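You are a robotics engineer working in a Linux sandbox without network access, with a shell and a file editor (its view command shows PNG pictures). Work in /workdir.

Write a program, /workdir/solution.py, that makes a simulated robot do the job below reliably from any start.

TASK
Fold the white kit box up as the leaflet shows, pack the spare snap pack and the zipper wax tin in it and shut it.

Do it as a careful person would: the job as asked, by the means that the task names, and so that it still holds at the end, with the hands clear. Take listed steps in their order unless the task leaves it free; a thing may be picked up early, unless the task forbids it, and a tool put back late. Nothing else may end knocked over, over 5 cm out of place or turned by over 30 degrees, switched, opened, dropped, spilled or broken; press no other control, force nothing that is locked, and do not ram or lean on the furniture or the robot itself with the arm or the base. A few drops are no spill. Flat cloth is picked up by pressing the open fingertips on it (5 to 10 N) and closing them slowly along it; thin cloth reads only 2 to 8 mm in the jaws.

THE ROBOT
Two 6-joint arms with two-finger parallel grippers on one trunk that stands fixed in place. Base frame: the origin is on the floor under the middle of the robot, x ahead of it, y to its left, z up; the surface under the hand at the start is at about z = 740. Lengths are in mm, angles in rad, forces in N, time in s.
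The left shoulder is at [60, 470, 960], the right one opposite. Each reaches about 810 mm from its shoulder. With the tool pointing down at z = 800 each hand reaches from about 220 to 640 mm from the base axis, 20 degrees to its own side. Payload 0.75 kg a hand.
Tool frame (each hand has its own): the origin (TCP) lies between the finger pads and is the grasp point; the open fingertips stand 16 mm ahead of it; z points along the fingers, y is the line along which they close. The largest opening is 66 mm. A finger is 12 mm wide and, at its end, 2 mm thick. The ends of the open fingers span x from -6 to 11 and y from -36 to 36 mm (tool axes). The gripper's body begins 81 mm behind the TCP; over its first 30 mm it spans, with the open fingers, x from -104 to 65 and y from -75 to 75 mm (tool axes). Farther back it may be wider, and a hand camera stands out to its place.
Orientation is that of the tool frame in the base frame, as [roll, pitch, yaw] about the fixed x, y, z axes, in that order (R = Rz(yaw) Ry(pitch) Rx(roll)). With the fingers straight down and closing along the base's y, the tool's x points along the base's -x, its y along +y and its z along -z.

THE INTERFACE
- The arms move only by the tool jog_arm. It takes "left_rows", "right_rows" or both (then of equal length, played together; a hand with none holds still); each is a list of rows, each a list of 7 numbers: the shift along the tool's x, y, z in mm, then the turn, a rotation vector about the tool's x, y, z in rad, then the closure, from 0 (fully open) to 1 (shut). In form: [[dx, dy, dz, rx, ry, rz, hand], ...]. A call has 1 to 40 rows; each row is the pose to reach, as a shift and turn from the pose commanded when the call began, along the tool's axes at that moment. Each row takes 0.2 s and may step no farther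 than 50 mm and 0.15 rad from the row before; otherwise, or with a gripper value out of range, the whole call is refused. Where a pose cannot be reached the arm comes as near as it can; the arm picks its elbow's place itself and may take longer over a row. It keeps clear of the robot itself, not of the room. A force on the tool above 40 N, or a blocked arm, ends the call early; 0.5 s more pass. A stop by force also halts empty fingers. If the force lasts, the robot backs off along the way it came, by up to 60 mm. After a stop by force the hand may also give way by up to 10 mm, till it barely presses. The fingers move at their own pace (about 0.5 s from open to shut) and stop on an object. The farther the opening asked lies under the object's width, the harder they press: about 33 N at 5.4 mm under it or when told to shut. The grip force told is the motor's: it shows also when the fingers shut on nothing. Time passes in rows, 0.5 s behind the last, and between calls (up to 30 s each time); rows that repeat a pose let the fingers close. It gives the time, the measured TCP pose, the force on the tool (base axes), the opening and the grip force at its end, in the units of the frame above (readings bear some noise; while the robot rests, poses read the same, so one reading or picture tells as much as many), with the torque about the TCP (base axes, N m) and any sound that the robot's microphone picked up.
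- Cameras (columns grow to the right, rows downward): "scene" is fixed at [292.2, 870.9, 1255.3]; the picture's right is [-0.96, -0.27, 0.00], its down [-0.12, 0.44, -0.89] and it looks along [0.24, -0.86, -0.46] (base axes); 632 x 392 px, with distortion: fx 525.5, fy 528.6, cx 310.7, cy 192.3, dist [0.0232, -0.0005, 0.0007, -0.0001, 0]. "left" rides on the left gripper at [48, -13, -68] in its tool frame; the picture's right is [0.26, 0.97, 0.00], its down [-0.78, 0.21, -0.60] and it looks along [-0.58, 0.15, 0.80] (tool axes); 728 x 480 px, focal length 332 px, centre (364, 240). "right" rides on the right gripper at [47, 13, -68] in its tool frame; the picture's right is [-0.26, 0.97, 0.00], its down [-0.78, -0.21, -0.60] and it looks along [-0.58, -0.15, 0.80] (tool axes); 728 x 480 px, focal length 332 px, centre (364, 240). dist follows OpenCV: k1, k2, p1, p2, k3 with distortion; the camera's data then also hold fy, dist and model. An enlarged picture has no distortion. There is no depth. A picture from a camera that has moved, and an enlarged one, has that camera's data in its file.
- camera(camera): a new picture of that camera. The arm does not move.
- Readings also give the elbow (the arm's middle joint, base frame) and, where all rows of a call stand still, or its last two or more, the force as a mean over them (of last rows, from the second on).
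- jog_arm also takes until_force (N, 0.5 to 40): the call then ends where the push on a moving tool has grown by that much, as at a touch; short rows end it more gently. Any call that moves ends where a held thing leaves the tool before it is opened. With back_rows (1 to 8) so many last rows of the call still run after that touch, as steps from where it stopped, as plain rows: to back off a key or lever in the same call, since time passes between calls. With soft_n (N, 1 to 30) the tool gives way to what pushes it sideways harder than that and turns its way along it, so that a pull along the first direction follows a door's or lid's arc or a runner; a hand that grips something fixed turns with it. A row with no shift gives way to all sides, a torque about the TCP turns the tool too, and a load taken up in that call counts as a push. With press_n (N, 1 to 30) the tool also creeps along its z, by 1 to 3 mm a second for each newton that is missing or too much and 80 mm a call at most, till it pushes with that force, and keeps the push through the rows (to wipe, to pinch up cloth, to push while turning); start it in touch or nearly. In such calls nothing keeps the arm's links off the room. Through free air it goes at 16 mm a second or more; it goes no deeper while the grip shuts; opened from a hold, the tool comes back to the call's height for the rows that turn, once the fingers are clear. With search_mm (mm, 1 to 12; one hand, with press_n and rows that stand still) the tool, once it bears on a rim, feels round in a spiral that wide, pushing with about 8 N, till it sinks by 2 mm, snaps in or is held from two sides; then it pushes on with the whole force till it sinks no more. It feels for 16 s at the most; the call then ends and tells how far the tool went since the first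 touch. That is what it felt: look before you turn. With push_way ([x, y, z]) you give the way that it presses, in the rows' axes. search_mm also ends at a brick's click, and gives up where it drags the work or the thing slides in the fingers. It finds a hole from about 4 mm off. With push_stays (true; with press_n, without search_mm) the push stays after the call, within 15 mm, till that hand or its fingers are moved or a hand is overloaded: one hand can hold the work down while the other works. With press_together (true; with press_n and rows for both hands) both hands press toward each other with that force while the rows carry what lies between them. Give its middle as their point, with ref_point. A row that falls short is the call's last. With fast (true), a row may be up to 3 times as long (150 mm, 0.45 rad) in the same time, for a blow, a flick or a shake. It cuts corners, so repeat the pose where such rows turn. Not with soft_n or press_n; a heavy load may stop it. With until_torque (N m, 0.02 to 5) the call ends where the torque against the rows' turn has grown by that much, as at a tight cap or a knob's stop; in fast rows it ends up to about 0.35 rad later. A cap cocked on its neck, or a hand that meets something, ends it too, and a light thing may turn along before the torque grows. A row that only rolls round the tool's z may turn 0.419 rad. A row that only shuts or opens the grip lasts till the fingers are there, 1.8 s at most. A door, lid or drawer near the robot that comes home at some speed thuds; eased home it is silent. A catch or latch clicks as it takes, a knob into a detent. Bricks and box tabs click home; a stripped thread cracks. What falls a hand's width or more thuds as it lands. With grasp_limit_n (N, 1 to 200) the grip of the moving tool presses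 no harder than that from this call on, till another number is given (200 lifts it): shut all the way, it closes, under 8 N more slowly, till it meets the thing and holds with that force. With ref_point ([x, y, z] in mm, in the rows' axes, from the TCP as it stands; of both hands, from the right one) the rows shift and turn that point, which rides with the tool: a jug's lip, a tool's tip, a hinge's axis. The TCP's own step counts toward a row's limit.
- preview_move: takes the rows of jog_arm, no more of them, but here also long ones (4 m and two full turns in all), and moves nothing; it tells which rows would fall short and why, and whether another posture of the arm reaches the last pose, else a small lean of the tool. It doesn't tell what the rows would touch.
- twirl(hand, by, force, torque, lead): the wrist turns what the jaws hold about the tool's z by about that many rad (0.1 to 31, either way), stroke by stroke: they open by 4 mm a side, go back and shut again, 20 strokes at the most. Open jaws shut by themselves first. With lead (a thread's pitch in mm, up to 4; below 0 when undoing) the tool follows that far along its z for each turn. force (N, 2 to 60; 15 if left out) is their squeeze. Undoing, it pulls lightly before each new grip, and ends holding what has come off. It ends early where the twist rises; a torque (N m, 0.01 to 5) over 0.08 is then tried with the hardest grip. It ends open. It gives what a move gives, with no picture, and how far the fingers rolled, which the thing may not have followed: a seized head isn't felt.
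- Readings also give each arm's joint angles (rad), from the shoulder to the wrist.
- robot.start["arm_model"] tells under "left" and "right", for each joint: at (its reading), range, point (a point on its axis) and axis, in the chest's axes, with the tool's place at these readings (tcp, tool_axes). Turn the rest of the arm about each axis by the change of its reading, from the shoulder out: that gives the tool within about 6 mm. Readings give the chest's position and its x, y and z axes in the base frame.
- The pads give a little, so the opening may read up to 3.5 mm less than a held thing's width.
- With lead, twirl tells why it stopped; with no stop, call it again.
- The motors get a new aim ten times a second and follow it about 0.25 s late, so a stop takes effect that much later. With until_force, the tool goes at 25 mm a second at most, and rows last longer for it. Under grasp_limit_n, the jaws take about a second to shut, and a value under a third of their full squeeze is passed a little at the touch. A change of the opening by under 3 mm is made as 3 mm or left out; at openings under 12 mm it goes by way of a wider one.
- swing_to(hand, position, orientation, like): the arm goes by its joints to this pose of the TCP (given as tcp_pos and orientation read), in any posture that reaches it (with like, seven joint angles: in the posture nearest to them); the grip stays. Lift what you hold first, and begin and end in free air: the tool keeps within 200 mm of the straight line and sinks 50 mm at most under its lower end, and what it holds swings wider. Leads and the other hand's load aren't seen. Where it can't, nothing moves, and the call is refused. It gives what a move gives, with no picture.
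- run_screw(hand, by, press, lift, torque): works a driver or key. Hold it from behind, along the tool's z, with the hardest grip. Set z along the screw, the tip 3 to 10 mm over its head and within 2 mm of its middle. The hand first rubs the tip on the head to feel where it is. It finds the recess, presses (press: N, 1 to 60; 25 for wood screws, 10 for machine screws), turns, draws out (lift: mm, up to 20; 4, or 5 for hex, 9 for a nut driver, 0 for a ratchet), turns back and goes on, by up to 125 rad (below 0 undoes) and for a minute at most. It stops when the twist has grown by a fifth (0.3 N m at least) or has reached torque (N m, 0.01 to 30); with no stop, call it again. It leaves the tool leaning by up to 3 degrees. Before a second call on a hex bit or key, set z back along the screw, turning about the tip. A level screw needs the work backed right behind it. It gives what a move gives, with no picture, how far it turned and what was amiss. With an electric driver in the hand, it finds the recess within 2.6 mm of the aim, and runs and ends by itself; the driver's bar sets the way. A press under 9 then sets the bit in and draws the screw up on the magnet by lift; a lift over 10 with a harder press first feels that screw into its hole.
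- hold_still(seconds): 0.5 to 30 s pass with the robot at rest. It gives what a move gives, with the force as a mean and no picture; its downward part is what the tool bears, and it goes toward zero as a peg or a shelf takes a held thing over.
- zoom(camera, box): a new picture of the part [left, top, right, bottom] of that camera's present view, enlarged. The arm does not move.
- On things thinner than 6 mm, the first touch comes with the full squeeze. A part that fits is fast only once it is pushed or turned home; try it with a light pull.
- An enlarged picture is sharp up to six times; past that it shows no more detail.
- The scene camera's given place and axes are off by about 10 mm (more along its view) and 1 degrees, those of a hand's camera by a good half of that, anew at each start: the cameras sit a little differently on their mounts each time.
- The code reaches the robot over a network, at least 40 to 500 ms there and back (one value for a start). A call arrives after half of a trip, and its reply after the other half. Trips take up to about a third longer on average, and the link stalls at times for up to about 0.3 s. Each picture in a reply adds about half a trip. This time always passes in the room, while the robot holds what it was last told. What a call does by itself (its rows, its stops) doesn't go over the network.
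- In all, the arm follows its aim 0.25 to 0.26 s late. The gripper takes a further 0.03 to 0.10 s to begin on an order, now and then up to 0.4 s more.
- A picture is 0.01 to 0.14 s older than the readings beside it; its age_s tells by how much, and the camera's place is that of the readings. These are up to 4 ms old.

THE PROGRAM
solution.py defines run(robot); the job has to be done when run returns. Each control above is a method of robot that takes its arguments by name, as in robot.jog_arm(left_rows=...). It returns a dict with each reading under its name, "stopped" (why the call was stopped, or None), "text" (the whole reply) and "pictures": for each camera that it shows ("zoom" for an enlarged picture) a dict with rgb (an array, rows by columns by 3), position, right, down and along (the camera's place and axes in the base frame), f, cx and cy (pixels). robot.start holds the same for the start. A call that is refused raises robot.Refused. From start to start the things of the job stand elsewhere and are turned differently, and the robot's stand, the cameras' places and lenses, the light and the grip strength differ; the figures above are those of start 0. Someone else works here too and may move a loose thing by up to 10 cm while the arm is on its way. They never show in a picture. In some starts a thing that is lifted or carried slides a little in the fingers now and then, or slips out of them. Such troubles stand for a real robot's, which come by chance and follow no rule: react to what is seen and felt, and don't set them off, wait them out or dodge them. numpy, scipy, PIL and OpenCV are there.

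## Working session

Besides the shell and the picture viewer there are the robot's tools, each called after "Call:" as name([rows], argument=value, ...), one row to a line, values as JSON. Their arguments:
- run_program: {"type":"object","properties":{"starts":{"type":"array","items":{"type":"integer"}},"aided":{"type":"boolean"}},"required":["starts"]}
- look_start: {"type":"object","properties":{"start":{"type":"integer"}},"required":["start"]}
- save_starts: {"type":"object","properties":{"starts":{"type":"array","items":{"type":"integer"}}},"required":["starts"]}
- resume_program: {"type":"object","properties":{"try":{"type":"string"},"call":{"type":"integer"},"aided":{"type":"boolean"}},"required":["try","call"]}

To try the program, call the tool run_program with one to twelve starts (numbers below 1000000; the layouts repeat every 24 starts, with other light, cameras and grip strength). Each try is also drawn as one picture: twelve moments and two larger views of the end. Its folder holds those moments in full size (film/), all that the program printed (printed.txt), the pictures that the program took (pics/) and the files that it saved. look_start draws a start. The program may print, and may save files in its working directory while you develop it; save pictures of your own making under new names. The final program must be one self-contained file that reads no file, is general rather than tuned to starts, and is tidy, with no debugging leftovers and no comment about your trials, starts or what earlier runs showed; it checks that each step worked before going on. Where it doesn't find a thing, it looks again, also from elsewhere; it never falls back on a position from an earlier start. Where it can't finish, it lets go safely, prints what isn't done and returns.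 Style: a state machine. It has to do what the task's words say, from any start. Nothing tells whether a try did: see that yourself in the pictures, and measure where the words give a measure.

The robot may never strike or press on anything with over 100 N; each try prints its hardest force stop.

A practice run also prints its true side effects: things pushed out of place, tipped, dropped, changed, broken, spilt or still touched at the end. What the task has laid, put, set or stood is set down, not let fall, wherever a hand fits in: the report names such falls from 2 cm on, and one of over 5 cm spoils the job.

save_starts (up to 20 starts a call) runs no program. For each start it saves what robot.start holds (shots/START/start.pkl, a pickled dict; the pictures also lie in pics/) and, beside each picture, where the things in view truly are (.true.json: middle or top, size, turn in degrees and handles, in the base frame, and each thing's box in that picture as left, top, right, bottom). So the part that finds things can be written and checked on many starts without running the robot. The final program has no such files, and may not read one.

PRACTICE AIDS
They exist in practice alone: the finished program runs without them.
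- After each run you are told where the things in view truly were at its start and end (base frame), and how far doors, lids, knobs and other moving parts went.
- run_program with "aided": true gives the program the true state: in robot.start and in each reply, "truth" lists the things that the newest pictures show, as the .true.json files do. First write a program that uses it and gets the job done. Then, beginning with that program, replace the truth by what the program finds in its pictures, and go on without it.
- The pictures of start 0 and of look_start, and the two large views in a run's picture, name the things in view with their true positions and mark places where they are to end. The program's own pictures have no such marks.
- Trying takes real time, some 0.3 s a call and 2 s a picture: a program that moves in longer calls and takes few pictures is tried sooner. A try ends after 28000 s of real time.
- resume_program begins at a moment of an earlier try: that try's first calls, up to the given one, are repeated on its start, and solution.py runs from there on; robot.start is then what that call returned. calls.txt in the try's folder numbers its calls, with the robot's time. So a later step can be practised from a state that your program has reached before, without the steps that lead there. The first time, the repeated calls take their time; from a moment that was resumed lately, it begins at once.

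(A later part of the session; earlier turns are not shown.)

Call:
run_program(starts=[35,40,42,46,47,1003,2004,3005,4006,5015], aided=true)

```text
start 35: the program ran to its end; ended at 1018 s after 541 calls; force stops 0; side effects: none; picture: runs/066_start35/film.png
truly, at the start (base frame, mm): white kit box middle [400.0, 32.0, 741.0], turned -29.0 degrees; spare snap pack middle [554.0, -212.0, 749.0], turned -9.0 degrees; white kit box inside top [401.0, 34.0, 743.0], turned -29.0 degrees; zipper wax tin middle [381.0, -226.0, 749.0], turned -29.0 degrees; white kit box left side middle [300.0, 88.0, 741.0], turned to -0.0 degrees (shut 90.0, open 0.0); white kit box left back ear middle [346.0, 169.0, 741.0], turned to 0.0 degrees (shut 90.0, open 0.0); white kit box back wall middle [446.0, 114.0, 741.0], turned to -0.0 degrees (shut 90.0, open 0.0); white kit box left front ear middle [255.0, 8.0, 741.0], turned to -0.0 degrees (shut 90.0, open 0.0); white kit box front wall middle [354.0, -50.0, 741.0], turned to -0.0 degrees (shut 90.0, open 0.0); white kit box right front ear middle [454.0, -104.0, 741.0], turned to -0.0 degrees (shut 90.0, open 0.0); white kit box inner wall middle [323.0, -103.0, 741.0], turned to -0.0 degrees (shut 90.0, open 0.0); white kit box wall top middle [338.0, -77.0, 741.0], turned to -0.0 degrees (shut 90.0, open 0.0); white kit box left lid wing middle [402.0, 245.0, 741.0], turned to 0.0 degrees (shut 90.0, open 0.0); white kit box right side middle [499.0, -24.0, 741.0], turned to 0.0 degrees (shut 90.0, open 0.0); white kit box lid middle [490.0, 192.0, 741.0], turned to 0.0 degrees (shut 90.0, open 0.0); white kit box right back ear middle [545.0, 57.0, 741.0], turned to 0.0 degrees (shut 90.0,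 open 0.0)
truly, at the end (base frame, mm): white kit box middle [389.0, -63.0, 741.0], turned 22.0 degrees; white kit box wall top middle [413.0, -122.0, 797.0], turned to 90.1 degrees (shut 90.0, open 0.0); white kit box left front ear middle [360.0, -143.0, 769.0], turned to 89.6 degrees (shut 90.0, open 0.0); white kit box left side middle [309.0, -96.0, 769.0], turned to 89.9 degrees (shut 90.0, open 0.0); white kit box left lid wing middle [313.0, -89.0, 773.0], turned to 94.7 degrees (shut 90.0, open 0.0); white kit box front wall middle [415.0, -125.0, 769.0], turned to 89.5 degrees (shut 90.0, open 0.0); white kit box inner wall middle [412.0, -118.0, 769.0], turned to 89.2 degrees (shut 90.0, open 0.0); white kit box lid flap middle [410.0, -114.0, 767.0], turned to 84.7 degrees (shut 90.0, open 0.0); white kit box lid middle [387.0, -57.0, 793.0], turned to 95.1 degrees (shut 90.0, open 0.0); white kit box right front ear middle [466.0, -100.0, 769.0], turned to 89.6 degrees (shut 90.0, open 0.0); white kit box right back ear middle [419.0, 17.0, 769.0], turned to 90.2 degrees (shut 90.0, open 0.0); white kit box back wall middle [364.0, 0.0, 769.0], turned to 88.0 degrees (shut 90.0, open 0.0); white kit box right lid wing middle [461.0, -28.0, 773.0], turned to 97.4 degrees (shut 90.0, open 0.0); white kit box right side middle [470.0, -30.0, 769.0], turned to 89.9 degrees (shut 90.0, open 0.0); kit box leaflet middle [720.0, 247.0, 873.0], turned -85.0 degrees
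truly, parts that move: white kit box left side turns from 90 (shut) to 0 (open) degrees: -0 at the start, -0 to 149.9 on the way, 89.9 at the end; white kit box left back ear turns from 90 (shut) to 0 (open) degrees: 0 at the start, -40.1 to 159 on the way, 92 at the end; white kit box back wall turns from 90 (shut) to 0 (open) degrees: -0 at the start, -3.9 to 90.5 on the way, 88 at the end; white kit box left front ear turns from 90 (shut) to 0 (open) degrees: -0 at the start, -40.2 to 156.3 on the way, 89.6 at the end; white kit box front wall turns from 90 (shut) to 0 (open) degrees: -0 at the start, -0.2 to 90.5 on the way, 89.5 at the end; white kit box right front ear turns from 90 (shut) to 0 (open) degrees: -0 at the start, -14 to 161.1 on the way, 89.6 at the end; white kit box inner wall turns from 90 (shut) to 0 (open) degrees: -0 at the start, -0 to 100.4 on the way, 89.2 at the end; white kit box wall top turns from 90 (shut) to 0 (open) degrees: -0 at the start, -0 to 97.5 on the way, 90.1 at the end

start 40: the program ran to its end; ended at 1118 s after 583 calls; force stops 0; side effects: none; picture: runs/066_start40/film.png
truly, at the start (base frame, mm): white kit box middle [424.0, 148.0, 741.0], turned 150.0 degrees; spare snap pack middle [529.0, -242.0, 749.0], turned 49.0 degrees; white kit box inside top [423.0, 147.0, 743.0], turned 150.0 degrees; zipper wax tin middle [436.0, -319.0, 749.0], turned 28.0 degrees; white kit box right back ear middle [279.0, 126.0, 741.0], turned to 0.0 degrees (shut 90.0, open 0.0); white kit box right side middle [326.0, 206.0, 741.0], turned to -0.0 degrees (shut 90.0, open 0.0); white kit box back wall middle [377.0, 67.0, 741.0], turned to 0.0 degrees (shut 90.0, open 0.0); white kit box right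 lid wing middle [242.0, 39.0, 741.0], turned to 0.0 degrees (shut 90.0, open 0.0); white kit box right front ear middle [372.0, 285.0, 741.0], turned to -0.0 degrees (shut 90.0, open 0.0); white kit box lid middle [332.0, -10.0, 741.0], turned to 0.0 degrees (shut 90.0, open 0.0); white kit box front wall middle [472.0, 229.0, 741.0], turned to -0.0 degrees (shut 90.0, open 0.0); white kit box lid flap middle [289.0, -83.0, 741.0], turned to -0.0 degrees (shut 90.0, open 0.0); white kit box left lid wing middle [419.0, -64.0, 741.0], turned to 0.0 degrees (shut 90.0, open 0.0); white kit box wall top middle [487.0, 256.0, 741.0], turned to -0.0 degrees (shut 90.0, open 0.0); white kit box left back ear middle [476.0, 11.0, 741.0], turned to 0.0 degrees (shut 90.0, open 0.0); white kit box left side middle [523.0, 90.0, 741.0], turned to -0.0 degrees (shut 90.0, open 0.0)
truly, at the end (base frame, mm): white kit box middle [389.0, -60.0, 741.0], turned 21.0 degrees; white kit box wall top middle [412.0, -120.0, 797.0], turned to 87.2 degrees (shut 90.0, open 0.0); white kit box front wall middle [413.0, -123.0, 769.0], turned to 89.5 degrees (shut 90.0, open 0.0); white kit box left side middle [308.0, -91.0, 769.0], turned to 90.1 degrees (shut 90.0, open 0.0); white kit box left lid wing middle [313.0, -84.0, 773.0], turned to 97.3 degrees (shut 90.0, open 0.0); white kit box inner wall middle [410.0, -116.0, 770.0], turned to 92.0 degrees (shut 90.0, open 0.0); white kit box lid flap middle [409.0, -112.0, 767.0], turned to 84.6 degrees (shut 90.0, open 0.0); white kit box lid middle [386.0, -54.0, 793.0], turned to 95.2 degrees (shut 90.0, open 0.0); white kit box back wall middle [365.0, 3.0, 769.0], turned to 87.9 degrees (shut 90.0, open 0.0); white kit box right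 side middle [470.0, -29.0, 769.0], turned to 89.8 degrees (shut 90.0, open 0.0); kit box leaflet middle [711.0, 257.0, 873.0], turned -88.0 degrees
truly, parts that move: white kit box right back ear turns from 90 (shut) to 0 (open) degrees: 0 at the start, -28.3 to 158.5 on the way, 89.5 at the end; white kit box right side turns from 90 (shut) to 0 (open) degrees: -0 at the start, -0 to 147.1 on the way, 89.8 at the end; white kit box back wall turns from 90 (shut) to 0 (open) degrees: 0 at the start, -4 to 90.5 on the way, 87.9 at the end; white kit box right lid wing turns from 90 (shut) to 0 (open) degrees: 0 at the start, 0 to 166.5 on the way, 97.2 at the end; white kit box right front ear turns from 90 (shut) to 0 (open) degrees: -0 at the start, -28.4 to 155.8 on the way, 89.6 at the end; white kit box lid turns from 90 (shut) to 0 (open) degrees: 0 at the start, 0 to 95.2 on the way, 95.2 at the end; white kit box front wall turns from 90 (shut) to 0 (open) degrees: -0 at the start, -0.3 to 90.4 on the way, 89.5 at the end; white kit box lid flap turns from 90 (shut) to 0 (open) degrees: -0 at the start, -0 to 113.7 on the way, 84.6 at the end

start 42: the program ran to its end; ended at 1291 s after 585 calls; force stops 0; side effects: none; picture: runs/066_start42/film.png
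truly, at the start (base frame, mm): white kit box middle [465.0, 27.0, 741.0], turned 9.0 degrees; spare snap pack middle [661.0, -192.0, 749.0], turned 100.0 degrees; white kit box inside top [464.0, 29.0, 743.0], turned 9.0 degrees; zipper wax tin middle [526.0, -216.0, 749.0], turned 169.0 degrees; white kit box left back ear middle [338.0, 101.0, 741.0], turned to 0.0 degrees (shut 90.0, open 0.0); white kit box left side middle [352.0, 9.0, 741.0], turned to 0.0 degrees (shut 90.0, open 0.0); white kit box left lid wing middle [335.0, 195.0, 741.0], turned to 0.0 degrees (shut 90.0, open 0.0); white kit box back wall middle [450.0, 120.0, 741.0], turned to -0.0 degrees (shut 90.0, open 0.0); white kit box lid middle [437.0, 208.0, 741.0], turned to 0.0 degrees (shut 90.0, open 0.0); white kit box left front ear middle [366.0, -82.0, 741.0], turned to -0.0 degrees (shut 90.0, open 0.0); white kit box front wall middle [479.0, -66.0, 741.0], turned to -0.0 degrees (shut 90.0, open 0.0); white kit box lid flap middle [424.0, 291.0, 741.0], turned to 0.0 degrees (shut 90.0, open 0.0); white kit box right back ear middle [563.0, 136.0, 741.0], turned to 0.0 degrees (shut 90.0, open 0.0); white kit box right lid wing middle [537.0, 227.0, 741.0], turned to 0.0 degrees (shut 90.0, open 0.0); white kit box wall top middle [484.0, -97.0, 741.0], turned to -0.0 degrees (shut 90.0, open 0.0); white kit box right side middle [577.0, 44.0, 741.0], turned to 0.0 degrees (shut 90.0, open 0.0)
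truly, at the end (base frame, mm): white kit box middle [444.0, -71.0, 741.0], turned 27.0 degrees; white kit box left front ear middle [421.0, -153.0, 769.0], turned to 89.6 degrees (shut 90.0, open 0.0); white kit box left side middle [366.0, -110.0, 769.0], turned to 89.7 degrees (shut 90.0, open 0.0); white kit box left lid wing middle [370.0, -102.0, 773.0], turned to 95.7 degrees (shut 90.0, open 0.0); white kit box wall top middle [472.0, -128.0, 797.0], turned to 89.1 degrees (shut 90.0, open 0.0); white kit box lid middle [441.0, -65.0, 794.0], turned to 94.8 degrees (shut 90.0, open 0.0); white kit box front wall middle [474.0, -131.0, 769.0], turned to 89.5 degrees (shut 90.0, open 0.0); white kit box inner wall middle [471.0, -124.0, 769.0], turned to 90.2 degrees (shut 90.0, open 0.0); white kit box lid flap middle [468.0, -120.0, 768.0], turned to 85.0 degrees (shut 90.0, open 0.0); white kit box back wall middle [413.0, -10.0, 769.0], turned to 87.9 degrees (shut 90.0, open 0.0); white kit box right front ear middle [523.0, -102.0, 769.0], turned to 89.6 degrees (shut 90.0, open 0.0); white kit box right back ear middle [466.0, 12.0, 769.0], turned to 89.5 degrees (shut 90.0, open 0.0); white kit box right lid wing middle [513.0, -30.0, 773.0], turned to 95.8 degrees (shut 90.0, open 0.0); white kit box right side middle [521.0, -32.0, 769.0], turned to 89.7 degrees (shut 90.0, open 0.0)
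truly, parts that move: white kit box left back ear turns from 90 (shut) to 0 (open) degrees: 0 at the start, -40.9 to 159 on the way, 92.9 at the end; white kit box left side turns from 90 (shut) to 0 (open) degrees: 0 at the start, 0 to 150 on the way, 89.7 at the end; white kit box left lid wing turns from 90 (shut) to 0 (open) degrees: 0 at the start, 0 to 162.6 on the way, 95.7 at the end; white kit box back wall turns from 90 (shut) to 0 (open) degrees: -0 at the start, -2.5 to 90.5 on the way, 87.9 at the end; white kit box lid turns from 90 (shut) to 0 (open) degrees: 0 at the start, -0.1 to 94.8 on the way, 94.8 at the end; white kit box left front ear turns from 90 (shut) to 0 (open) degrees: -0 at the start, -41 to 157.9 on the way, 89.6 at the end; white kit box front wall turns from 90 (shut) to 0 (open) degrees: -0 at the start, -0.8 to 90.5 on the way, 89.5 at the end; white kit box lid flap turns from 90 (shut) to 0 (open) degrees: 0 at the start, 0 to 104 on the way, 85 at the end

start 46: the program ran to its end; ended at 907 s after 457 calls; force stops 1, the hardest at 40 N; side effects: none; picture: runs/066_start46/film.png
truly, at the start (base frame, mm): white kit box middle [370.0, -21.0, 741.0], turned -6.0 degrees; spare snap pack middle [547.0, -222.0, 749.0], turned -143.0 degrees; white kit box inside top [371.0, -20.0, 743.0], turned -6.0 degrees; zipper wax tin middle [456.0, -292.0, 749.0], turned 74.0 degrees; white kit box back wall middle [380.0, 72.0, 741.0], turned to -0.0 degrees (shut 90.0, open 0.0); white kit box left back ear middle [267.0, 83.0, 741.0], turned to 0.0 degrees (shut 90.0, open 0.0); white kit box left side middle [257.0, -9.0, 741.0], turned to -0.0 degrees (shut 90.0, open 0.0); white kit box lid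 middle [390.0, 161.0, 741.0], turned to -0.0 degrees (shut 90.0, open 0.0); white kit box right back ear middle [494.0, 59.0, 741.0], turned to 0.0 degrees (shut 90.0, open 0.0); white kit box right side middle [484.0, -34.0, 741.0], turned to 0.0 degrees (shut 90.0, open 0.0); white kit box front wall middle [360.0, -115.0, 741.0], turned to -0.0 degrees (shut 90.0, open 0.0); white kit box left lid wing middle [288.0, 175.0, 741.0], turned to 0.0 degrees (shut 90.0, open 0.0); white kit box left front ear middle [247.0, -101.0, 741.0], turned to -0.0 degrees (shut 90.0, open 0.0); white kit box wall top middle [357.0, -146.0, 741.0], turned to -0.0 degrees (shut 90.0, open 0.0); white kit box right lid wing middle [492.0, 153.0, 741.0], turned to 0.0 degrees (shut 90.0, open 0.0); white kit box right front ear middle [474.0, -126.0, 741.0], turned to -0.0 degrees (shut 90.0, open 0.0)
truly, at the end (base frame, mm): white kit box middle [321.0, 29.0, 742.0], turned -9.0 degrees; spare snap pack middle [547.0, -222.0, 749.0], turned -143.0 degrees; white kit box inside top [321.0, 30.0, 743.0], turned -9.0 degrees; zipper wax tin middle [456.0, -292.0, 749.0], turned 74.0 degrees; white kit box lid middle [350.0, 210.0, 742.0], turned to -0.0 degrees (shut 90.0, open 0.0); white kit box wall top middle [305.0, -71.0, 788.0], turned to 34.4 degrees (shut 90.0, open 0.0); white kit box inner wall middle [309.0, -46.0, 802.0], turned to 71.4 degrees (shut 90.0, open 0.0); white kit box left back ear middle [273.0, 99.0, 770.0], turned to 92.4 degrees (shut 90.0, open 0.0); white kit box lid flap middle [363.0, 293.0, 742.0], turned to 0.0 degrees (shut 90.0, open 0.0); white kit box left lid wing middle [249.0, 229.0, 742.0], turned to 0.2 degrees (shut 90.0, open 0.0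); white kit box right back ear middle [389.0, 80.0, 772.0], turned to 93.6 degrees (shut 90.0, open 0.0); white kit box back wall middle [336.0, 122.0, 742.0], turned to 0.0 degrees (shut 90.0, open 0.0); white kit box right lid wing middle [451.0, 197.0, 742.0], turned to 0.1 degrees (shut 90.0, open 0.0); white kit box front wall middle [308.0, -54.0, 763.0], turned to 51.8 degrees (shut 90.0, open 0.0); white kit box right front ear middle [369.0, -47.0, 772.0], turned to 83.3 degrees (shut 90.0, open 0.0); white kit box left side middle [235.0, 42.0, 769.0], turned to 88.6 degrees (shut 90.0, open 0.0)
truly, parts that move: white kit box back wall turns from 90 (shut) to 0 (open) degrees: -0 at the start, -14.8 to 3.4 on the way, 0 at the end; white kit box left back ear turns from 90 (shut) to 0 (open) degrees: 0 at the start, -41.2 to 161.3 on the way, 92.4 at the end; white kit box left side turns from 90 (shut) to 0 (open) degrees: -0 at the start, -0 to 150.1 on the way, 88.6 at the end; white kit box lid turns from 90 (shut) to 0 (open) degrees: -0 at the start, -0 to 10.6 on the way, -0 at the end; white kit box right back ear turns from 90 (shut) to 0 (open) degrees: 0 at the start, -20.5 to 159.5 on the way, 93.6 at the end; white kit box right side turns from 90 (shut) to 0 (open) degrees: 0 at the start, 0 to 143.8 on the way, 84.8 at the end; white kit box front wall turns from 90 (shut) to 0 (open) degrees: -0 at the start, -0.2 to 90.5 on the way, 51.8 at the end; white kit box left lid wing turns from 90 (shut) to 0 (open) degrees: 0 at the start, 0 to 0.3 on the way, 0.2 at the end

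start 47: the program ran to its end; ended at 1089 s after 579 calls; force stops 0; side effects: none; picture: runs/066_start47/film.png
truly, at the start (base frame, mm): white kit box middle [456.0, 131.0, 741.0], turned 9.0 degrees; spare snap pack middle [547.0, -240.0, 749.0], turned -179.0 degrees; white kit box inside top [456.0, 133.0, 743.0], turned 9.0 degrees; zipper wax tin middle [397.0, -219.0, 749.0], turned 29.0 degrees; white kit box left side middle [343.0, 114.0, 741.0], turned to 0.0 degrees (shut 90.0, open 0.0); white kit box left back ear middle [329.0, 205.0, 741.0], turned to 0.0 degrees (shut 90.0, open 0.0); white kit box left front ear middle [357.0, 22.0, 741.0], turned to -0.0 degrees (shut 90.0, open 0.0); white kit box back wall middle [442.0, 224.0, 741.0], turned to -0.0 degrees (shut 90.0, open 0.0); white kit box front wall middle [470.0, 38.0, 741.0], turned to -0.0 degrees (shut 90.0, open 0.0); white kit box left lid wing middle [326.0, 300.0, 741.0], turned to 0.0 degrees (shut 90.0, open 0.0); white kit box wall top middle [475.0, 7.0, 741.0], turned to -0.0 degrees (shut 90.0, open 0.0); white kit box inner wall middle [479.0, -23.0, 741.0], turned to -0.0 degrees (shut 90.0, open 0.0); white kit box lid middle [428.0, 312.0, 741.0], turned to 0.0 degrees (shut 90.0, open 0.0); white kit box right side middle [569.0, 148.0, 741.0], turned to 0.0 degrees (shut 90.0, open 0.0); white kit box right back ear middle [554.0, 240.0, 741.0], turned to 0.0 degrees (shut 90.0, open 0.0); white kit box right front ear middle [583.0, 57.0, 741.0], turned to -0.0 degrees (shut 90.0, open 0.0)
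truly, at the end (base frame, mm): white kit box middle [388.0, -66.0, 741.0], turned 20.0 degrees; white kit box wall top middle [410.0, -126.0, 797.0], turned to 90.2 degrees (shut 90.0, open 0.0); white kit box left front ear middle [356.0, -145.0, 769.0], turned to 89.6 degrees (shut 90.0, open 0.0); white kit box left side middle [307.0, -96.0, 769.0], turned to 89.8 degrees (shut 90.0, open 0.0); white kit box left lid wing middle [312.0, -88.0, 773.0], turned to 97.2 degrees (shut 90.0, open 0.0); white kit box front wall middle [411.0, -129.0, 769.0], turned to 89.5 degrees (shut 90.0, open 0.0); white kit box inner wall middle [408.0, -122.0, 769.0], turned to 89.1 degrees (shut 90.0, open 0.0); white kit box lid flap middle [407.0, -118.0, 767.0], turned to 84.9 degrees (shut 90.0, open 0.0); white kit box lid middle [386.0, -60.0, 793.0], turned to 94.9 degrees (shut 90.0, open 0.0); white kit box right front ear middle [463.0, -106.0, 769.0], turned to 89.6 degrees (shut 90.0, open 0.0); white kit box back wall middle [365.0, -3.0, 769.0], turned to 87.9 degrees (shut 90.0, open 0.0); white kit box right back ear middle [420.0, 13.0, 769.0], turned to 89.6 degrees (shut 90.0, open 0.0); white kit box right lid wing middle [462.0, -34.0, 773.0], turned to 95.7 degrees (shut 90.0, open 0.0); white kit box right side middle [470.0, -37.0, 769.0], turned to 89.8 degrees (shut 90.0, open 0.0); kit box leaflet middle [731.0, 280.0, 873.0], turned -90.0 degrees
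truly, parts that move: white kit box left side turns from 90 (shut) to 0 (open) degrees: 0 at the start, 0 to 151.6 on the way, 89.8 at the end; white kit box left back ear turns from 90 (shut) to 0 (open) degrees: 0 at the start, -47 to 158.6 on the way, 92.5 at the end; white kit box left front ear turns from 90 (shut) to 0 (open) degrees: -0 at the start, -47.1 to 159.2 on the way, 89.6 at the end; white kit box back wall turns from 90 (shut) to 0 (open) degrees: -0 at the start, -1.1 to 90.5 on the way, 87.9 at the end; white kit box front wall turns from 90 (shut) to 0 (open) degrees: -0 at the start, -0.2 to 90.5 on the way, 89.5 at the end; white kit box left lid wing turns from 90 (shut) to 0 (open) degrees: 0 at the start, 0 to 166.4 on the way, 97.2 at the end; white kit box wall top turns from 90 (shut) to 0 (open) degrees: -0 at the start, -0 to 98.1 on the way, 90.2 at the end; white kit box inner wall turns from 90 (shut) to 0 (open) degrees: -0 at the start, -0 to 105.7 on the way, 89.1 at the end

start 1003: the program ran to its end; ended at 994 s after 540 calls; force stops 0; side effects: none; picture: runs/066_start1003/film.png
truly, at the start (base frame, mm): white kit box middle [416.0, -7.0, 741.0], turned 6.0 degrees; spare snap pack middle [344.0, -257.0, 749.0], turned -98.0 degrees; white kit box inside top [415.0, -6.0, 743.0], turned 6.0 degrees; zipper wax tin middle [450.0, -261.0, 749.0], turned 97.0 degrees; white kit box back wall middle [406.0, 87.0, 741.0], turned to -0.0 degrees (shut 90.0, open 0.0); white kit box left back ear middle [293.0, 73.0, 741.0], turned to 0.0 degrees (shut 90.0, open 0.0); white kit box left side middle [302.0, -19.0, 741.0], turned to 0.0 degrees (shut 90.0, open 0.0); white kit box left lid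 wing middle [294.0, 167.0, 741.0], turned to 0.0 degrees (shut 90.0, open 0.0); white kit box lid middle [396.0, 175.0, 741.0], turned to 0.0 degrees (shut 90.0, open 0.0); white kit box left front ear middle [312.0, -111.0, 741.0], turned to -0.0 degrees (shut 90.0, open 0.0); white kit box front wall middle [426.0, -101.0, 741.0], turned to -0.0 degrees (shut 90.0, open 0.0); white kit box inner wall middle [432.0, -162.0, 741.0], turned to -0.0 degrees (shut 90.0, open 0.0); white kit box wall top middle [429.0, -132.0, 741.0], turned to -0.0 degrees (shut 90.0, open 0.0); white kit box right back ear middle [519.0, 97.0, 741.0], turned to 0.0 degrees (shut 90.0, open 0.0); white kit box right side middle [529.0, 5.0, 741.0], turned to 0.0 degrees (shut 90.0, open 0.0); white kit box right lid wing middle [498.0, 189.0, 741.0], turned to 0.0 degrees (shut 90.0, open 0.0)
truly, at the end (base frame, mm): white kit box middle [389.0, -69.0, 741.0], turned 21.0 degrees; white kit box wall top middle [412.0, -128.0, 797.0], turned to 89.8 degrees (shut 90.0, open 0.0); white kit box left side middle [309.0, -100.0, 769.0], turned to 90.3 degrees (shut 90.0, open 0.0); white kit box left lid wing middle [313.0, -93.0, 773.0], turned to 97.2 degrees (shut 90.0, open 0.0); white kit box front wall middle [413.0, -131.0, 769.0], turned to 89.5 degrees (shut 90.0, open 0.0); white kit box inner wall middle [411.0, -124.0, 769.0], turned to 89.5 degrees (shut 90.0, open 0.0); white kit box lid flap middle [409.0, -120.0, 767.0], turned to 84.6 degrees (shut 90.0, open 0.0); white kit box lid middle [387.0, -62.0, 793.0], turned to 95.1 degrees (shut 90.0, open 0.0); white kit box right front ear middle [465.0, -107.0, 769.0], turned to 89.6 degrees (shut 90.0, open 0.0); white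 kit box right back ear middle [420.0, 11.0, 769.0], turned to 89.5 degrees (shut 90.0, open 0.0); white kit box back wall middle [365.0, -6.0, 769.0], turned to 87.9 degrees (shut 90.0, open 0.0); white kit box right lid wing middle [462.0, -35.0, 773.0], turned to 94.5 degrees (shut 90.0, open 0.0); white kit box right side middle [470.0, -38.0, 769.0], turned to 89.8 degrees (shut 90.0, open 0.0); kit box leaflet middle [720.0, 197.0, 873.0], turned -88.0 degrees; blue window panel middle [385.0, 565.0, 753.0], turned -90.0 degrees
truly, parts that move: white kit box back wall turns from 90 (shut) to 0 (open) degrees: -0 at the start, -2.1 to 90.5 on the way, 87.9 at the end; white kit box left back ear turns from 90 (shut) to 0 (open) degrees: 0 at the start, -54.7 to 161.7 on the way, 93.4 at the end; white kit box left side turns from 90 (shut) to 0 (open) degrees: 0 at the start, 0 to 153.8 on the way, 90.3 at the end; white kit box left lid wing turns from 90 (shut) to 0 (open) degrees: 0 at the start, 0 to 166.2 on the way, 97.2 at the end; white kit box lid turns from 90 (shut) to 0 (open) degrees: 0 at the start, -0.2 to 95.2 on the way, 95.1 at the end; white kit box left front ear turns from 90 (shut) to 0 (open) degrees: -0 at the start, -54.7 to 156.3 on the way, 89.6 at the end; white kit box front wall turns from 90 (shut) to 0 (open) degrees: -0 at the start, -0.3 to 90.4 on the way, 89.5 at the end; white kit box inner wall turns from 90 (shut) to 0 (open) degrees: -0 at the start, -0 to 100.2 on the way, 89.5 at the end

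start 2004: the program ran to its end; ended at 1119 s after 619 calls; force stops 1, the hardest at 40 N; side effects: none; picture: runs/066_start2004/film.png
truly, at the start (base frame, mm): white kit box middle [410.0, 29.0, 741.0], turned 11.0 degrees; spare snap pack middle [527.0, -258.0, 749.0], turned -147.0 degrees; white kit box inside top [410.0, 31.0, 743.0], turned 11.0 degrees; zipper wax tin middle [430.0, -288.0, 749.0], turned -105.0 degrees; white kit box left back ear middle [280.0, 98.0, 741.0], turned to 0.0 degrees (shut 90.0, open 0.0); white kit box back wall middle [391.0, 122.0, 741.0], turned to -0.0 degrees (shut 90.0, open 0.0); white kit box left side middle [298.0, 7.0, 741.0], turned to -0.0 degrees (shut 90.0, open 0.0); white kit box left lid wing middle [273.0, 192.0, 741.0], turned to 0.0 degrees (shut 90.0, open 0.0); white kit box lid middle [374.0, 209.0, 741.0], turned to 0.0 degrees (shut 90.0, open 0.0); white kit box left front ear middle [316.0, -84.0, 741.0], turned to -0.0 degrees (shut 90.0, open 0.0); white kit box front wall middle [429.0, -63.0, 741.0], turned to -0.0 degrees (shut 90.0, open 0.0); white kit box right back ear middle [503.0, 143.0, 741.0], turned to 0.0 degrees (shut 90.0, open 0.0); white kit box right side middle [522.0, 52.0, 741.0], turned to 0.0 degrees (shut 90.0, open 0.0); white kit box wall top middle [435.0, -93.0, 741.0], turned to -0.0 degrees (shut 90.0, open 0.0); white kit box right lid wing middle [474.0, 232.0, 741.0], turned to 0.0 degrees (shut 90.0, open 0.0); white kit box inner wall middle [441.0, -123.0, 741.0], turned to -0.0 degrees (shut 90.0, open 0.0)
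truly, at the end (base frame, mm): white kit box middle [387.0, -45.0, 741.0], turned 23.0 degrees; white kit box wall top middle [411.0, -103.0, 797.0], turned to 88.4 degrees (shut 90.0, open 0.0); white kit box left front ear middle [358.0, -125.0, 769.0], turned to 89.6 degrees (shut 90.0, open 0.0); white kit box front wall middle [413.0, -106.0, 769.0], turned to 89.5 degrees (shut 90.0, open 0.0); white kit box inner wall middle [410.0, -100.0, 770.0], turned to 90.8 degrees (shut 90.0, open 0.0); white kit box lid flap middle [408.0, -96.0, 768.0], turned to 84.9 degrees (shut 90.0, open 0.0); white kit box left side middle [307.0, -78.0, 769.0], turned to 89.8 degrees (shut 90.0, open 0.0); white kit box left lid wing middle [312.0, -70.0, 773.0], turned to 97.9 degrees (shut 90.0, open 0.0); white kit box lid middle [384.0, -38.0, 794.0], turned to 94.9 degrees (shut 90.0, open 0.0); white kit box right front ear middle [464.0, -81.0, 769.0], turned to 89.6 degrees (shut 90.0, open 0.0); white kit box back wall middle [361.0, 18.0, 769.0], turned to 87.9 degrees (shut 90.0, open 0.0); white kit box right lid wing middle [460.0, -9.0, 773.0], turned to 93.6 degrees (shut 90.0, open 0.0); white kit box right side middle [467.0, -11.0, 769.0], turned to 89.7 degrees (shut 90.0, open 0.0); blue window panel middle [385.0, 565.0, 753.0], turned -90.0 degrees; kit box leaflet middle [723.0, 205.0, 873.0], turned -88.0 degrees
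truly, parts that move: white kit box left back ear turns from 90 (shut) to 0 (open) degrees: 0 at the start, -48.1 to 160.8 on the way, 89.5 at the end; white kit box back wall turns from 90 (shut) to 0 (open) degrees: -0 at the start, -2.9 to 90.5 on the way, 87.9 at the end; white kit box left side turns from 90 (shut) to 0 (open) degrees: -0 at the start, -0 to 151.9 on the way, 89.8 at the end; white kit box left lid wing turns from 90 (shut) to 0 (open) degrees: 0 at the start, 0 to 168.1 on the way, 97.9 at the end; white kit box lid turns from 90 (shut) to 0 (open) degrees: 0 at the start, -0.1 to 94.9 on the way, 94.9 at the end; white kit box left front ear turns from 90 (shut) to 0 (open) degrees: -0 at the start, -48.2 to 157.6 on the way, 89.6 at the end; white kit box front wall turns from 90 (shut) to 0 (open) degrees: -0 at the start, -0.7 to 90.5 on the way, 89.5 at the end; white kit box right back ear turns from 90 (shut) to 0 (open) degrees: 0 at the start, -38.2 to 159.4 on the way, 89.5 at the end

start 3005: the program ran to its end; ended at 1005 s after 557 calls; force stops 0; side effects: none; picture: runs/066_start3005/film.png
truly, at the start (base frame, mm): white kit box middle [453.0, -7.0, 741.0], turned 18.0 degrees; spare snap pack middle [487.0, -234.0, 749.0], turned 82.0 degrees; white kit box inside top [453.0, -5.0, 743.0], turned 18.0 degrees; zipper wax tin middle [332.0, -231.0, 749.0], turned -173.0 degrees; white kit box left back ear middle [316.0, 45.0, 741.0], turned to 0.0 degrees (shut 90.0, open 0.0); white kit box left front ear middle [374.0, -131.0, 741.0], turned to -0.0 degrees (shut 90.0, open 0.0); white kit box left lid wing middle [297.0, 137.0, 741.0], turned to 0.0 degrees (shut 90.0, open 0.0); white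 kit box left side middle [345.0, -43.0, 741.0], turned to 0.0 degrees (shut 90.0, open 0.0); white kit box back wall middle [423.0, 82.0, 741.0], turned to -0.0 degrees (shut 90.0, open 0.0); white kit box inner wall middle [502.0, -155.0, 741.0], turned to -0.0 degrees (shut 90.0, open 0.0); white kit box wall top middle [493.0, -126.0, 741.0], turned to -0.0 degrees (shut 90.0, open 0.0); white kit box lid middle [395.0, 167.0, 741.0], turned to 0.0 degrees (shut 90.0, open 0.0); white kit box front wall middle [483.0, -97.0, 741.0], turned to -0.0 degrees (shut 90.0, open 0.0); white kit box lid flap middle [368.0, 247.0, 741.0], turned to 0.0 degrees (shut 90.0, open 0.0); white kit box right lid wing middle [491.0, 202.0, 741.0], turned to 0.0 degrees (shut 90.0, open 0.0); white kit box right back ear middle [532.0, 117.0, 741.0], turned to 0.0 degrees (shut 90.0, open 0.0)
truly, at the end (base frame, mm): white kit box middle [395.0, -64.0, 741.0], turned 23.0 degrees; white kit box wall top middle [420.0, -123.0, 797.0], turned to 90.2 degrees (shut 90.0, open 0.0); white kit box left side middle [315.0, -98.0, 769.0], turned to 89.8 degrees (shut 90.0, open 0.0); white kit box left lid wing middle [321.0, -90.0, 773.0], turned to 99.1 degrees (shut 90.0, open 0.0); white kit box front wall middle [421.0, -126.0, 769.0], turned to 89.5 degrees (shut 90.0, open 0.0); white kit box inner wall middle [418.0, -119.0, 769.0], turned to 89.1 degrees (shut 90.0, open 0.0); white kit box lid flap middle [417.0, -115.0, 767.0], turned to 84.7 degrees (shut 90.0, open 0.0); white kit box lid middle [393.0, -58.0, 793.0], turned to 95.1 degrees (shut 90.0, open 0.0); white kit box back wall middle [369.0, -2.0, 769.0], turned to 87.9 degrees (shut 90.0, open 0.0); white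 kit box right back ear middle [424.0, 16.0, 769.0], turned to 90.5 degrees (shut 90.0, open 0.0); white kit box right lid wing middle [468.0, -29.0, 773.0], turned to 94.3 degrees (shut 90.0, open 0.0); white kit box right side middle [475.0, -31.0, 769.0], turned to 89.8 degrees (shut 90.0, open 0.0); blue window panel middle [385.0, 565.0, 753.0], turned -90.0 degrees; kit box leaflet middle [729.0, 186.0, 873.0], turned -90.0 degrees
truly, parts that move: white kit box left back ear turns from 90 (shut) to 0 (open) degrees: 0 at the start, -49.1 to 159.2 on the way, 93.3 at the end; white kit box left front ear turns from 90 (shut) to 0 (open) degrees: -0 at the start, -49.1 to 158.6 on the way, 89.6 at the end; white kit box left lid wing turns from 90 (shut) to 0 (open) degrees: 0 at the start, 0 to 168.7 on the way, 99.1 at the end; white kit box left side turns from 90 (shut) to 0 (open) degrees: 0 at the start, 0 to 152.2 on the way, 89.8 at the end; white kit box back wall turns from 90 (shut) to 0 (open) degrees: -0 at the start, -3.1 to 90.5 on the way, 87.9 at the end; white kit box inner wall turns from 90 (shut) to 0 (open) degrees: -0 at the start, -0 to 107.7 on the way, 89.1 at the end; white kit box wall top turns from 90 (shut) to 0 (open) degrees: -0 at the start, -0 to 97.8 on the way, 90.2 at the end; white kit box lid turns from 90 (shut) to 0 (open) degrees: 0 at the start, -0.1 to 95.1 on the way, 95.1 at the end

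start 4006: the program ran to its end; ended at 1067 s after 553 calls; force stops 0; side effects: none; picture: runs/066_start4006/film.png
truly, at the start (base frame, mm): white kit box middle [370.0, -21.0, 741.0], turned -6.0 degrees; spare snap pack middle [547.0, -222.0, 749.0], turned -143.0 degrees; white kit box inside top [371.0, -19.0, 743.0], turned -6.0 degrees; zipper wax tin middle [456.0, -292.0, 749.0], turned 74.0 degrees; white kit box inner wall middle [354.0, -176.0, 741.0], turned to -0.0 degrees (shut 90.0, open 0.0); white kit box wall top middle [357.0, -146.0, 741.0], turned to -0.0 degrees (shut 90.0, open 0.0); white kit box front wall middle [360.0, -115.0, 741.0], turned to -0.0 degrees (shut 90.0, open 0.0); white kit box right front ear middle [474.0, -125.0, 741.0], turned to -0.0 degrees (shut 90.0, open 0.0); white kit box left side middle [257.0, -9.0, 741.0], turned to -0.0 degrees (shut 90.0, open 0.0); white kit box left back ear middle [267.0, 83.0, 741.0], turned to 0.0 degrees (shut 90.0, open 0.0); white kit box back wall middle [380.0, 73.0, 741.0], turned to -0.0 degrees (shut 90.0, open 0.0); white kit box left front ear middle [247.0, -101.0, 741.0], turned to -0.0 degrees (shut 90.0, open 0.0); white kit box left lid wing middle [288.0, 175.0, 741.0], turned to 0.0 degrees (shut 90.0, open 0.0); white kit box lid middle [390.0, 161.0, 741.0], turned to -0.0 degrees (shut 90.0, open 0.0); white kit box right side middle [484.0, -33.0, 741.0], turned to 0.0 degrees (shut 90.0, open 0.0); white kit box right back ear middle [494.0, 59.0, 741.0], turned to 0.0 degrees (shut 90.0, open 0.0)
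truly, at the end (base frame, mm): white kit box middle [390.0, -60.0, 741.0], turned 21.0 degrees; white kit box wall top middle [412.0, -119.0, 797.0], turned to 90.4 degrees (shut 90.0, open 0.0); white kit box left front ear middle [359.0, -139.0, 769.0], turned to 89.6 degrees (shut 90.0, open 0.0); white kit box front wall middle [414.0, -122.0, 769.0], turned to 89.5 degrees (shut 90.0, open 0.0); white kit box inner wall middle [411.0, -115.0, 769.0], turned to 88.9 degrees (shut 90.0, open 0.0); white kit box left side middle [309.0, -90.0, 769.0], turned to 89.8 degrees (shut 90.0, open 0.0); white kit box left lid wing middle [315.0, -83.0, 773.0], turned to 99.7 degrees (shut 90.0, open 0.0); white kit box lid flap middle [409.0, -111.0, 767.0], turned to 84.6 degrees (shut 90.0, open 0.0); white kit box lid middle [387.0, -53.0, 793.0], turned to 95.2 degrees (shut 90.0, open 0.0); white kit box right front ear middle [466.0, -99.0, 769.0], turned to 89.6 degrees (shut 90.0, open 0.0); white kit box right back ear middle [421.0, 20.0, 769.0], turned to 89.5 degrees (shut 90.0, open 0.0); white kit box back wall middle [366.0, 4.0, 769.0], turned to 87.9 degrees (shut 90.0, open 0.0); white kit box right lid wing middle [463.0, -26.0, 773.0], turned to 93.8 degrees (shut 90.0, open 0.0); white kit box right side middle [471.0, -29.0, 769.0], turned to 90.0 degrees (shut 90.0, open 0.0); kit box leaflet middle [715.0, 294.0, 873.0], turned -88.0 degrees
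truly, parts that move: white kit box inner wall turns from 90 (shut) to 0 (open) degrees: -0 at the start, -0 to 100 on the way, 88.9 at the end; white kit box wall top turns from 90 (shut) to 0 (open) degrees: -0 at the start, -0 to 97.3 on the way, 90.4 at the end; white kit box front wall turns from 90 (shut) to 0 (open) degrees: -0 at the start, -0.2 to 90.4 on the way, 89.5 at the end; white kit box right front ear turns from 90 (shut) to 0 (open) degrees: -0 at the start, -52.7 to 152.6 on the way, 89.6 at the end; white kit box left side turns from 90 (shut) to 0 (open) degrees: -0 at the start, -0 to 147.3 on the way, 89.8 at the end; white kit box left back ear turns from 90 (shut) to 0 (open) degrees: 0 at the start, -29 to 161.9 on the way, 91.7 at the end; white kit box back wall turns from 90 (shut) to 0 (open) degrees: -0 at the start, -1.4 to 90.5 on the way, 87.9 at the end; white kit box left front ear turns from 90 (shut) to 0 (open) degrees: -0 at the start, -29.1 to 160 on the way, 89.6 at the end

start 5015: the program ran to its end; ended at 1062 s after 576 calls; force stops 0; side effects: none; picture: runs/066_start5015/film.png
truly, at the start (base frame, mm): white kit box middle [456.0, 131.0, 741.0], turned 9.0 degrees; spare snap pack middle [547.0, -240.0, 749.0], turned -179.0 degrees; white kit box inside top [456.0, 133.0, 743.0], turned 9.0 degrees; zipper wax tin middle [397.0, -219.0, 749.0], turned 29.0 degrees; white kit box left side middle [343.0, 114.0, 741.0], turned to 0.0 degrees (shut 90.0, open 0.0); white kit box left back ear middle [329.0, 205.0, 741.0], turned to 0.0 degrees (shut 90.0, open 0.0); white kit box left front ear middle [357.0, 22.0, 741.0], turned to -0.0 degrees (shut 90.0, open 0.0); white kit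 box left lid wing middle [326.0, 300.0, 741.0], turned to 0.0 degrees (shut 90.0, open 0.0); white kit box back wall middle [442.0, 224.0, 741.0], turned to -0.0 degrees (shut 90.0, open 0.0); white kit box front wall middle [470.0, 38.0, 741.0], turned to -0.0 degrees (shut 90.0, open 0.0); white kit box inner wall middle [479.0, -23.0, 741.0], turned to -0.0 degrees (shut 90.0, open 0.0); white kit box wall top middle [475.0, 7.0, 741.0], turned to -0.0 degrees (shut 90.0, open 0.0); white kit box lid middle [428.0, 312.0, 741.0], turned to 0.0 degrees (shut 90.0, open 0.0); white kit box right side middle [569.0, 148.0, 741.0], turned to 0.0 degrees (shut 90.0, open 0.0)
truly, at the end (base frame, mm): white kit box middle [391.0, -68.0, 741.0], turned 21.0 degrees; white kit box wall top middle [413.0, -128.0, 797.0], turned to 88.4 degrees (shut 90.0, open 0.0); white kit box left side middle [310.0, -99.0, 769.0], turned to 89.8 degrees (shut 90.0, open 0.0); white kit box left lid wing middle [315.0, -92.0, 773.0], turned to 98.0 degrees (shut 90.0, open 0.0); white kit box front wall middle [414.0, -131.0, 769.0], turned to 89.5 degrees (shut 90.0, open 0.0); white kit box inner wall middle [412.0, -124.0, 770.0], turned to 90.8 degrees (shut 90.0, open 0.0); white kit box lid flap middle [410.0, -120.0, 767.0], turned to 84.6 degrees (shut 90.0, open 0.0); white kit box lid middle [388.0, -62.0, 793.0], turned to 95.2 degrees (shut 90.0, open 0.0); white kit box back wall middle [367.0, -5.0, 769.0], turned to 87.9 degrees (shut 90.0, open 0.0); white kit box right side middle [472.0, -38.0, 769.0], turned to 89.8 degrees (shut 90.0, open 0.0); kit box leaflet middle [729.0, 280.0, 873.0], turned -90.0 degrees
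truly, parts that move: white kit box left side turns from 90 (shut) to 0 (open) degrees: 0 at the start, 0 to 151 on the way, 89.8 at the end; white kit box left back ear turns from 90 (shut) to 0 (open) degrees: 0 at the start, -44.8 to 161.9 on the way, 89.5 at the end; white kit box left front ear turns from 90 (shut) to 0 (open) degrees: -0 at the start, -44.9 to 159.3 on the way, 89.6 at the end; white kit box left lid wing turns from 90 (shut) to 0 (open) degrees: 0 at the start, 0 to 167.4 on the way, 98 at the end; white kit box back wall turns from 90 (shut) to 0 (open) degrees: -0 at the start, -2.6 to 90.5 on the way, 87.9 at the end; white kit box front wall turns from 90 (shut) to 0 (open) degrees: -0 at the start, -0.9 to 90.5 on the way, 89.5 at the end; white kit box inner wall turns from 90 (shut) to 0 (open) degrees: -0 at the start, -0.1 to 100.5 on the way, 90.8 at the end; white kit box wall top turns from 90 (shut) to 0 (open) degrees: -0 at the start, -0.1 to 97.9 on the way, 88.4 at the end
```

```bash
cd /workdir && cp -r src keep/src_066 && cat /tmp/t33.txt && sed -n '/state front/,$p' runs/066_start46/log.txt | cut -c1-230
```

```text
ears (-50, 0, 50, 100, 150, 200, 250, 300)
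turn  -70 depth  50 (99) .... .... .r.. .r.. .r.. .... .... ....
turn  -70 depth  90 (60) .... .... .... .r.. .r.. .... .... ....
turn  -90 depth  50 (117) ...r .r.r ...r ...r .... .... .... ....
turn  -90 depth  90 (79) .... ...r .r.r ...r ...r .... .... ....
turn -110 depth  50 (109) .... .... .... ...r ...r ...r .... ....
turn -110 depth  90 (70) .... .... .... .... ...r ...r ...r ....
turn -130 depth  50 (74) .... .... ...r ...r ...r ...r ...r ....
turn -130 depth  90 (63) .... .... .... ...r ...r ...r ...r ....
turn -150 depth  50 (96) .l.. .l.. .l.. llrr ll.r ll.r ll.. ll..
turn -150 depth  90 (90) .... .... .... .l.. ll.r l... l... l...
turn -170 depth  50 (117) .... .l.. .l.. .l.. .lrr .lr. .l.. .l..
turn -170 depth  90 (90) .... .... .l.. .l.. .l.. .l.. .l.. .l..
front
turn   -8 depth  50 (50) .. r. r. r. r. r. r. r.
turn  -16 depth  50 (50) .. rr rr rr rr rr r. r.
turn  -24 depth  50 (50) .. r. r. r. r. r. r. r.
turn  188 depth  50 (50) l. .. l. .. .. .. .. ..
turn  196 depth  50 (50) l. l. l. .. .. .. .. ..
turn  180 depth  50 (50) l. l. l. .. .. .. .. ..
flap/back
turn  160 depth 116 (116) ... ... .r. .rr .rr rrr rrr rr.
turn  160 depth  92 (92) ... ... .rr .rr rrr rrr rrr rrr
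turn  168 depth 116 (116) ... ... ... ... ... ... ... ...
turn  168 depth  92 (92) ... ... .r. .rr .rr rrr rrr rr.
turn  150 depth 116 (116) ... ... .rr .rr .rr rrr rrr rr.
turn  150 depth  92 (92) ... ..r .rr .rr .rr .rr .rr .r.
turn   20 depth 116 (155) r.. l.. ... ... ... ... ... ...
turn   20 depth  92 (178) ... ... ... ... ... ... ... ...
turn    5 depth 116 (135) ... ... ... ... ... ... ... ...
turn    5 depth  92 (158) ... ... ... ... ... ... ... ...
shut
turn  -20 depth 120 (120) . . . . . . . .
turn  -20 depth 170 (167) . . . . . . . .
turn  -40 depth 120 (91) . . . . . . . .
turn  -40 depth 170 (91) . . . . . . . .
turn  -60 depth 120 (44) . . . . . . . .
turn  -60 depth 170 (44) . . . . . . . .
turn  140 depth 120 (120) . . r r r r . .
turn  140 depth 170 (170) . . . . . . . .
turn  120 depth 120 (120) . . . . . . . .
turn  120 depth 170 (170) . . . . . . . .
turn  180 depth 120 (120) . . . . . . . .
turn  180 depth 170 (170) . . . . . . . .
turn  200 depth 120 (120) . . . . . . . .
turn  200 depth 170 (167) . . . . . . . .
#== state front call 263
#-- folding front 1 call 263
#carry [312.8  20. ] -8
    confirm 547 0.78 [-0.4  0.   0.2]
look #279 t=561 s-=89 e--=94 e-+=92 s+=81 e+-=82 e++=94 est:  fit 0.87 moved [ 1.7 -1.7  0.1] tilt 0 true-est [ 4.5  0.5 -0.5]
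    items [2. 1.] [3. 1.]
  holder left [ 45. -15.] pitch 58
    confirm 446 0.84 [ 0.6 -0.2 -0. ]
    probe front=86 top=1 inner=1 s-=89 e--=94 e-+=92 s+=80 e+-=89 e++=94 tilt 0 true-est [ 3.5  4.5 -0.5] gap 66.0 F [-6.7 -6.5  1.1] err [-2.  -1.9 -2.3]
look #306 t=616 front=46 top=1 inner=1 s-=89 e--=94 e-+=92 s+=80 e+-=82 e++=94 est: front=46 fit 0.89 moved [-0.7  4.7 -0.2] tilt 0 true-est [ 4.2  0.9 -0.2]
    items [2. 1.] [ 7. -8.]
#== state front call 306
#== state roll call 306
#-- rolling the front wall 1 call 306
  holder left [11. 40.] pitch 42
    confirm 435 0.83 [ 0.5  0.3 -0. ]
    probe front=90 top=35 inner=113 s+=85 tilt 0 true-est [ 4.2  0.9 -0.2] gap 19.7 F [ -9.4 -17.3   9.7] err None
    probe front=90 top=52 inner=123 s+=87 tilt 0 true-est [6.2 2.9 0.8] gap 9.1 F [ -8.9 -20.1  10.7] err None
    probe front=90 top=58 inner=121 tilt 0 true-est [6.2 3.9 0.8] gap 8.2 F [ -8.  -18.2  13.6] err None
    probe front=90 top=60 inner=120 tilt 0 true-est [6.2 3.9 0.8] gap 8.2 F [ -5.9 -15.9  13.8] err None
look #336 t=672 front=52 top=32 inner=71 s-=89 e--=90 e-+=92 s+=85 e+-=83 e++=94 est: front=50 top=34 inner=71 fit 0.80 moved [1.7 3.7 0.8] tilt 0 true-est [ 4.5  0.2 -0. ]
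    items [2. 1.] [3. 1.]
#== state roll call 336
#-- rolling the front wall 2 call 336
  holder left [-12.  40.] pitch 42
    confirm 378 0.76 [ 0.7 -0.5 -0. ]
  ! 349 ['stopped in row 1 (left hand): the force on the tool passed its limit at 40 N (the readings are from after the stop); the commanded pose is now the measured one']
    probe front=90 top=60 inner=120 back=3 tilt 3 true-est [6.5 3.2 1. ] gap 8.2 F [ -6.7 -12.5   0.9] err None
    probe front=90 top=60 inner=119 back=2 tilt 2 true-est [ 6.5  5.2 -0. ] gap 8.2 F [-4.5 -8.9  3.6] err None
    probe front=90 top=60 inner=119 tilt 1 true-est [ 5.5  5.2 -0. ] gap 8.2 F [-5.6 -8.6  3.5] err None
look #366 t=730 front=52 top=34 inner=71 s-=88 e--=90 e-+=92 s+=85 e+-=83 e++=94 est: front=51 top=34 inner=73 fit 0.82 moved [-0.4 -7.7  0.3] tilt 0 true-est [ 3.9  0.9 -0.3]
    items [2. 1.] [ 7. -3.]
#== state roll call 366
#-- rolling the front wall 3 call 366
  holder left [-12.  40.] pitch 42
    confirm 372 0.75 [ 0.4 -0.   0. ]
    probe front=90 top=60 inner=119 tilt 0 true-est [ 3.9  1.9 -0.3] gap 8.2 F [ -5.8 -12.7   1.6] err None
    probe front=90 top=60 inner=119 tilt 0 true-est [ 2.9  1.9 -0.3] gap 8.2 F [-3.6 -8.   3.2] err None
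    probe front=90 top=61 inner=119 tilt 0 true-est [ 2.9  1.9 -1.3] gap 8.2 F [-2.6 -9.5  7.3] err None
look #397 t=790 front=52 top=34 inner=71 s-=88 e--=90 e-+=92 s+=85 e+-=83 e++=94 est: front=50 top=34 inner=73 fit 0.81 moved [ 0.7  4.9 -1.1] tilt 0 true-est [ 4.2  0.  -0.3]
    items [2. 1.] [ 7. -7.]
#== state roll call 397
#-- rolling the front wall 4 call 397
  holder left [-12.  40.] pitch 42
    confirm 375 0.75 [ 0.1 -0.3 -0. ]
    probe front=90 top=60 inner=119 tilt 0 true-est [ 4.2  1.  -0.3] gap 8.4 F [ -6.1 -10.1   2.7] err None
    probe front=90 top=60 inner=119 tilt 0 true-est [ 3.2  1.  -0.3] gap 8.4 F [-5.6 -7.9  6. ] err None
    probe front=90 top=60 inner=119 tilt 0 true-est [ 3.2  1.  -0.3] gap 8.4 F [-4.9 -8.6 10. ] err None
look #428 t=849 front=52 top=34 inner=71 s-=88 e--=90 e-+=92 s+=85 e+-=83 e++=94 est: front=50 top=34 inner=73 fit 0.82 moved [ 0.9  3.1 -0.9] tilt 0 true-est [ 4.4 -0.  -0.4]
    items [2. 1.] [ 8. -5.]
#== state roll call 428
#-- rolling the front wall 5 call 428
  holder left [11. 40.] pitch 42
    confirm 393 0.76 [ 0.4 -0.1  0. ]
    probe front=90 top=60 inner=119 tilt 0 true-est [ 4.4  3.  -0.4] gap 8.3 F [ -5.5 -12.2   2. ] err None
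    probe front=90 top=60 inner=119 tilt 0 true-est [ 4.4  3.  -0.4] gap 8.4 F [ -6.2 -10.8   6.5] err None
    probe front=90 top=61 inner=119 tilt 0 true-est [ 4.4  3.  -0.4] gap 8.3 F [ -4.1 -10.5  10.4] err None
look #457 t=906 front=52 top=34 inner=71 s-=89 e--=90 e-+=92 s+=85 e+-=83 e++=94 est: front=50 top=36 inner=72 fit 0.81 moved [ 0.3  2.4 -0.1] tilt 0 true-est [ 4.1  0.6 -0.3]
    items [2. 1.] [3. 1.]
#== state roll call 457
#-- rolling the front wall 6 call 457
END rolling the front wall did not work
```

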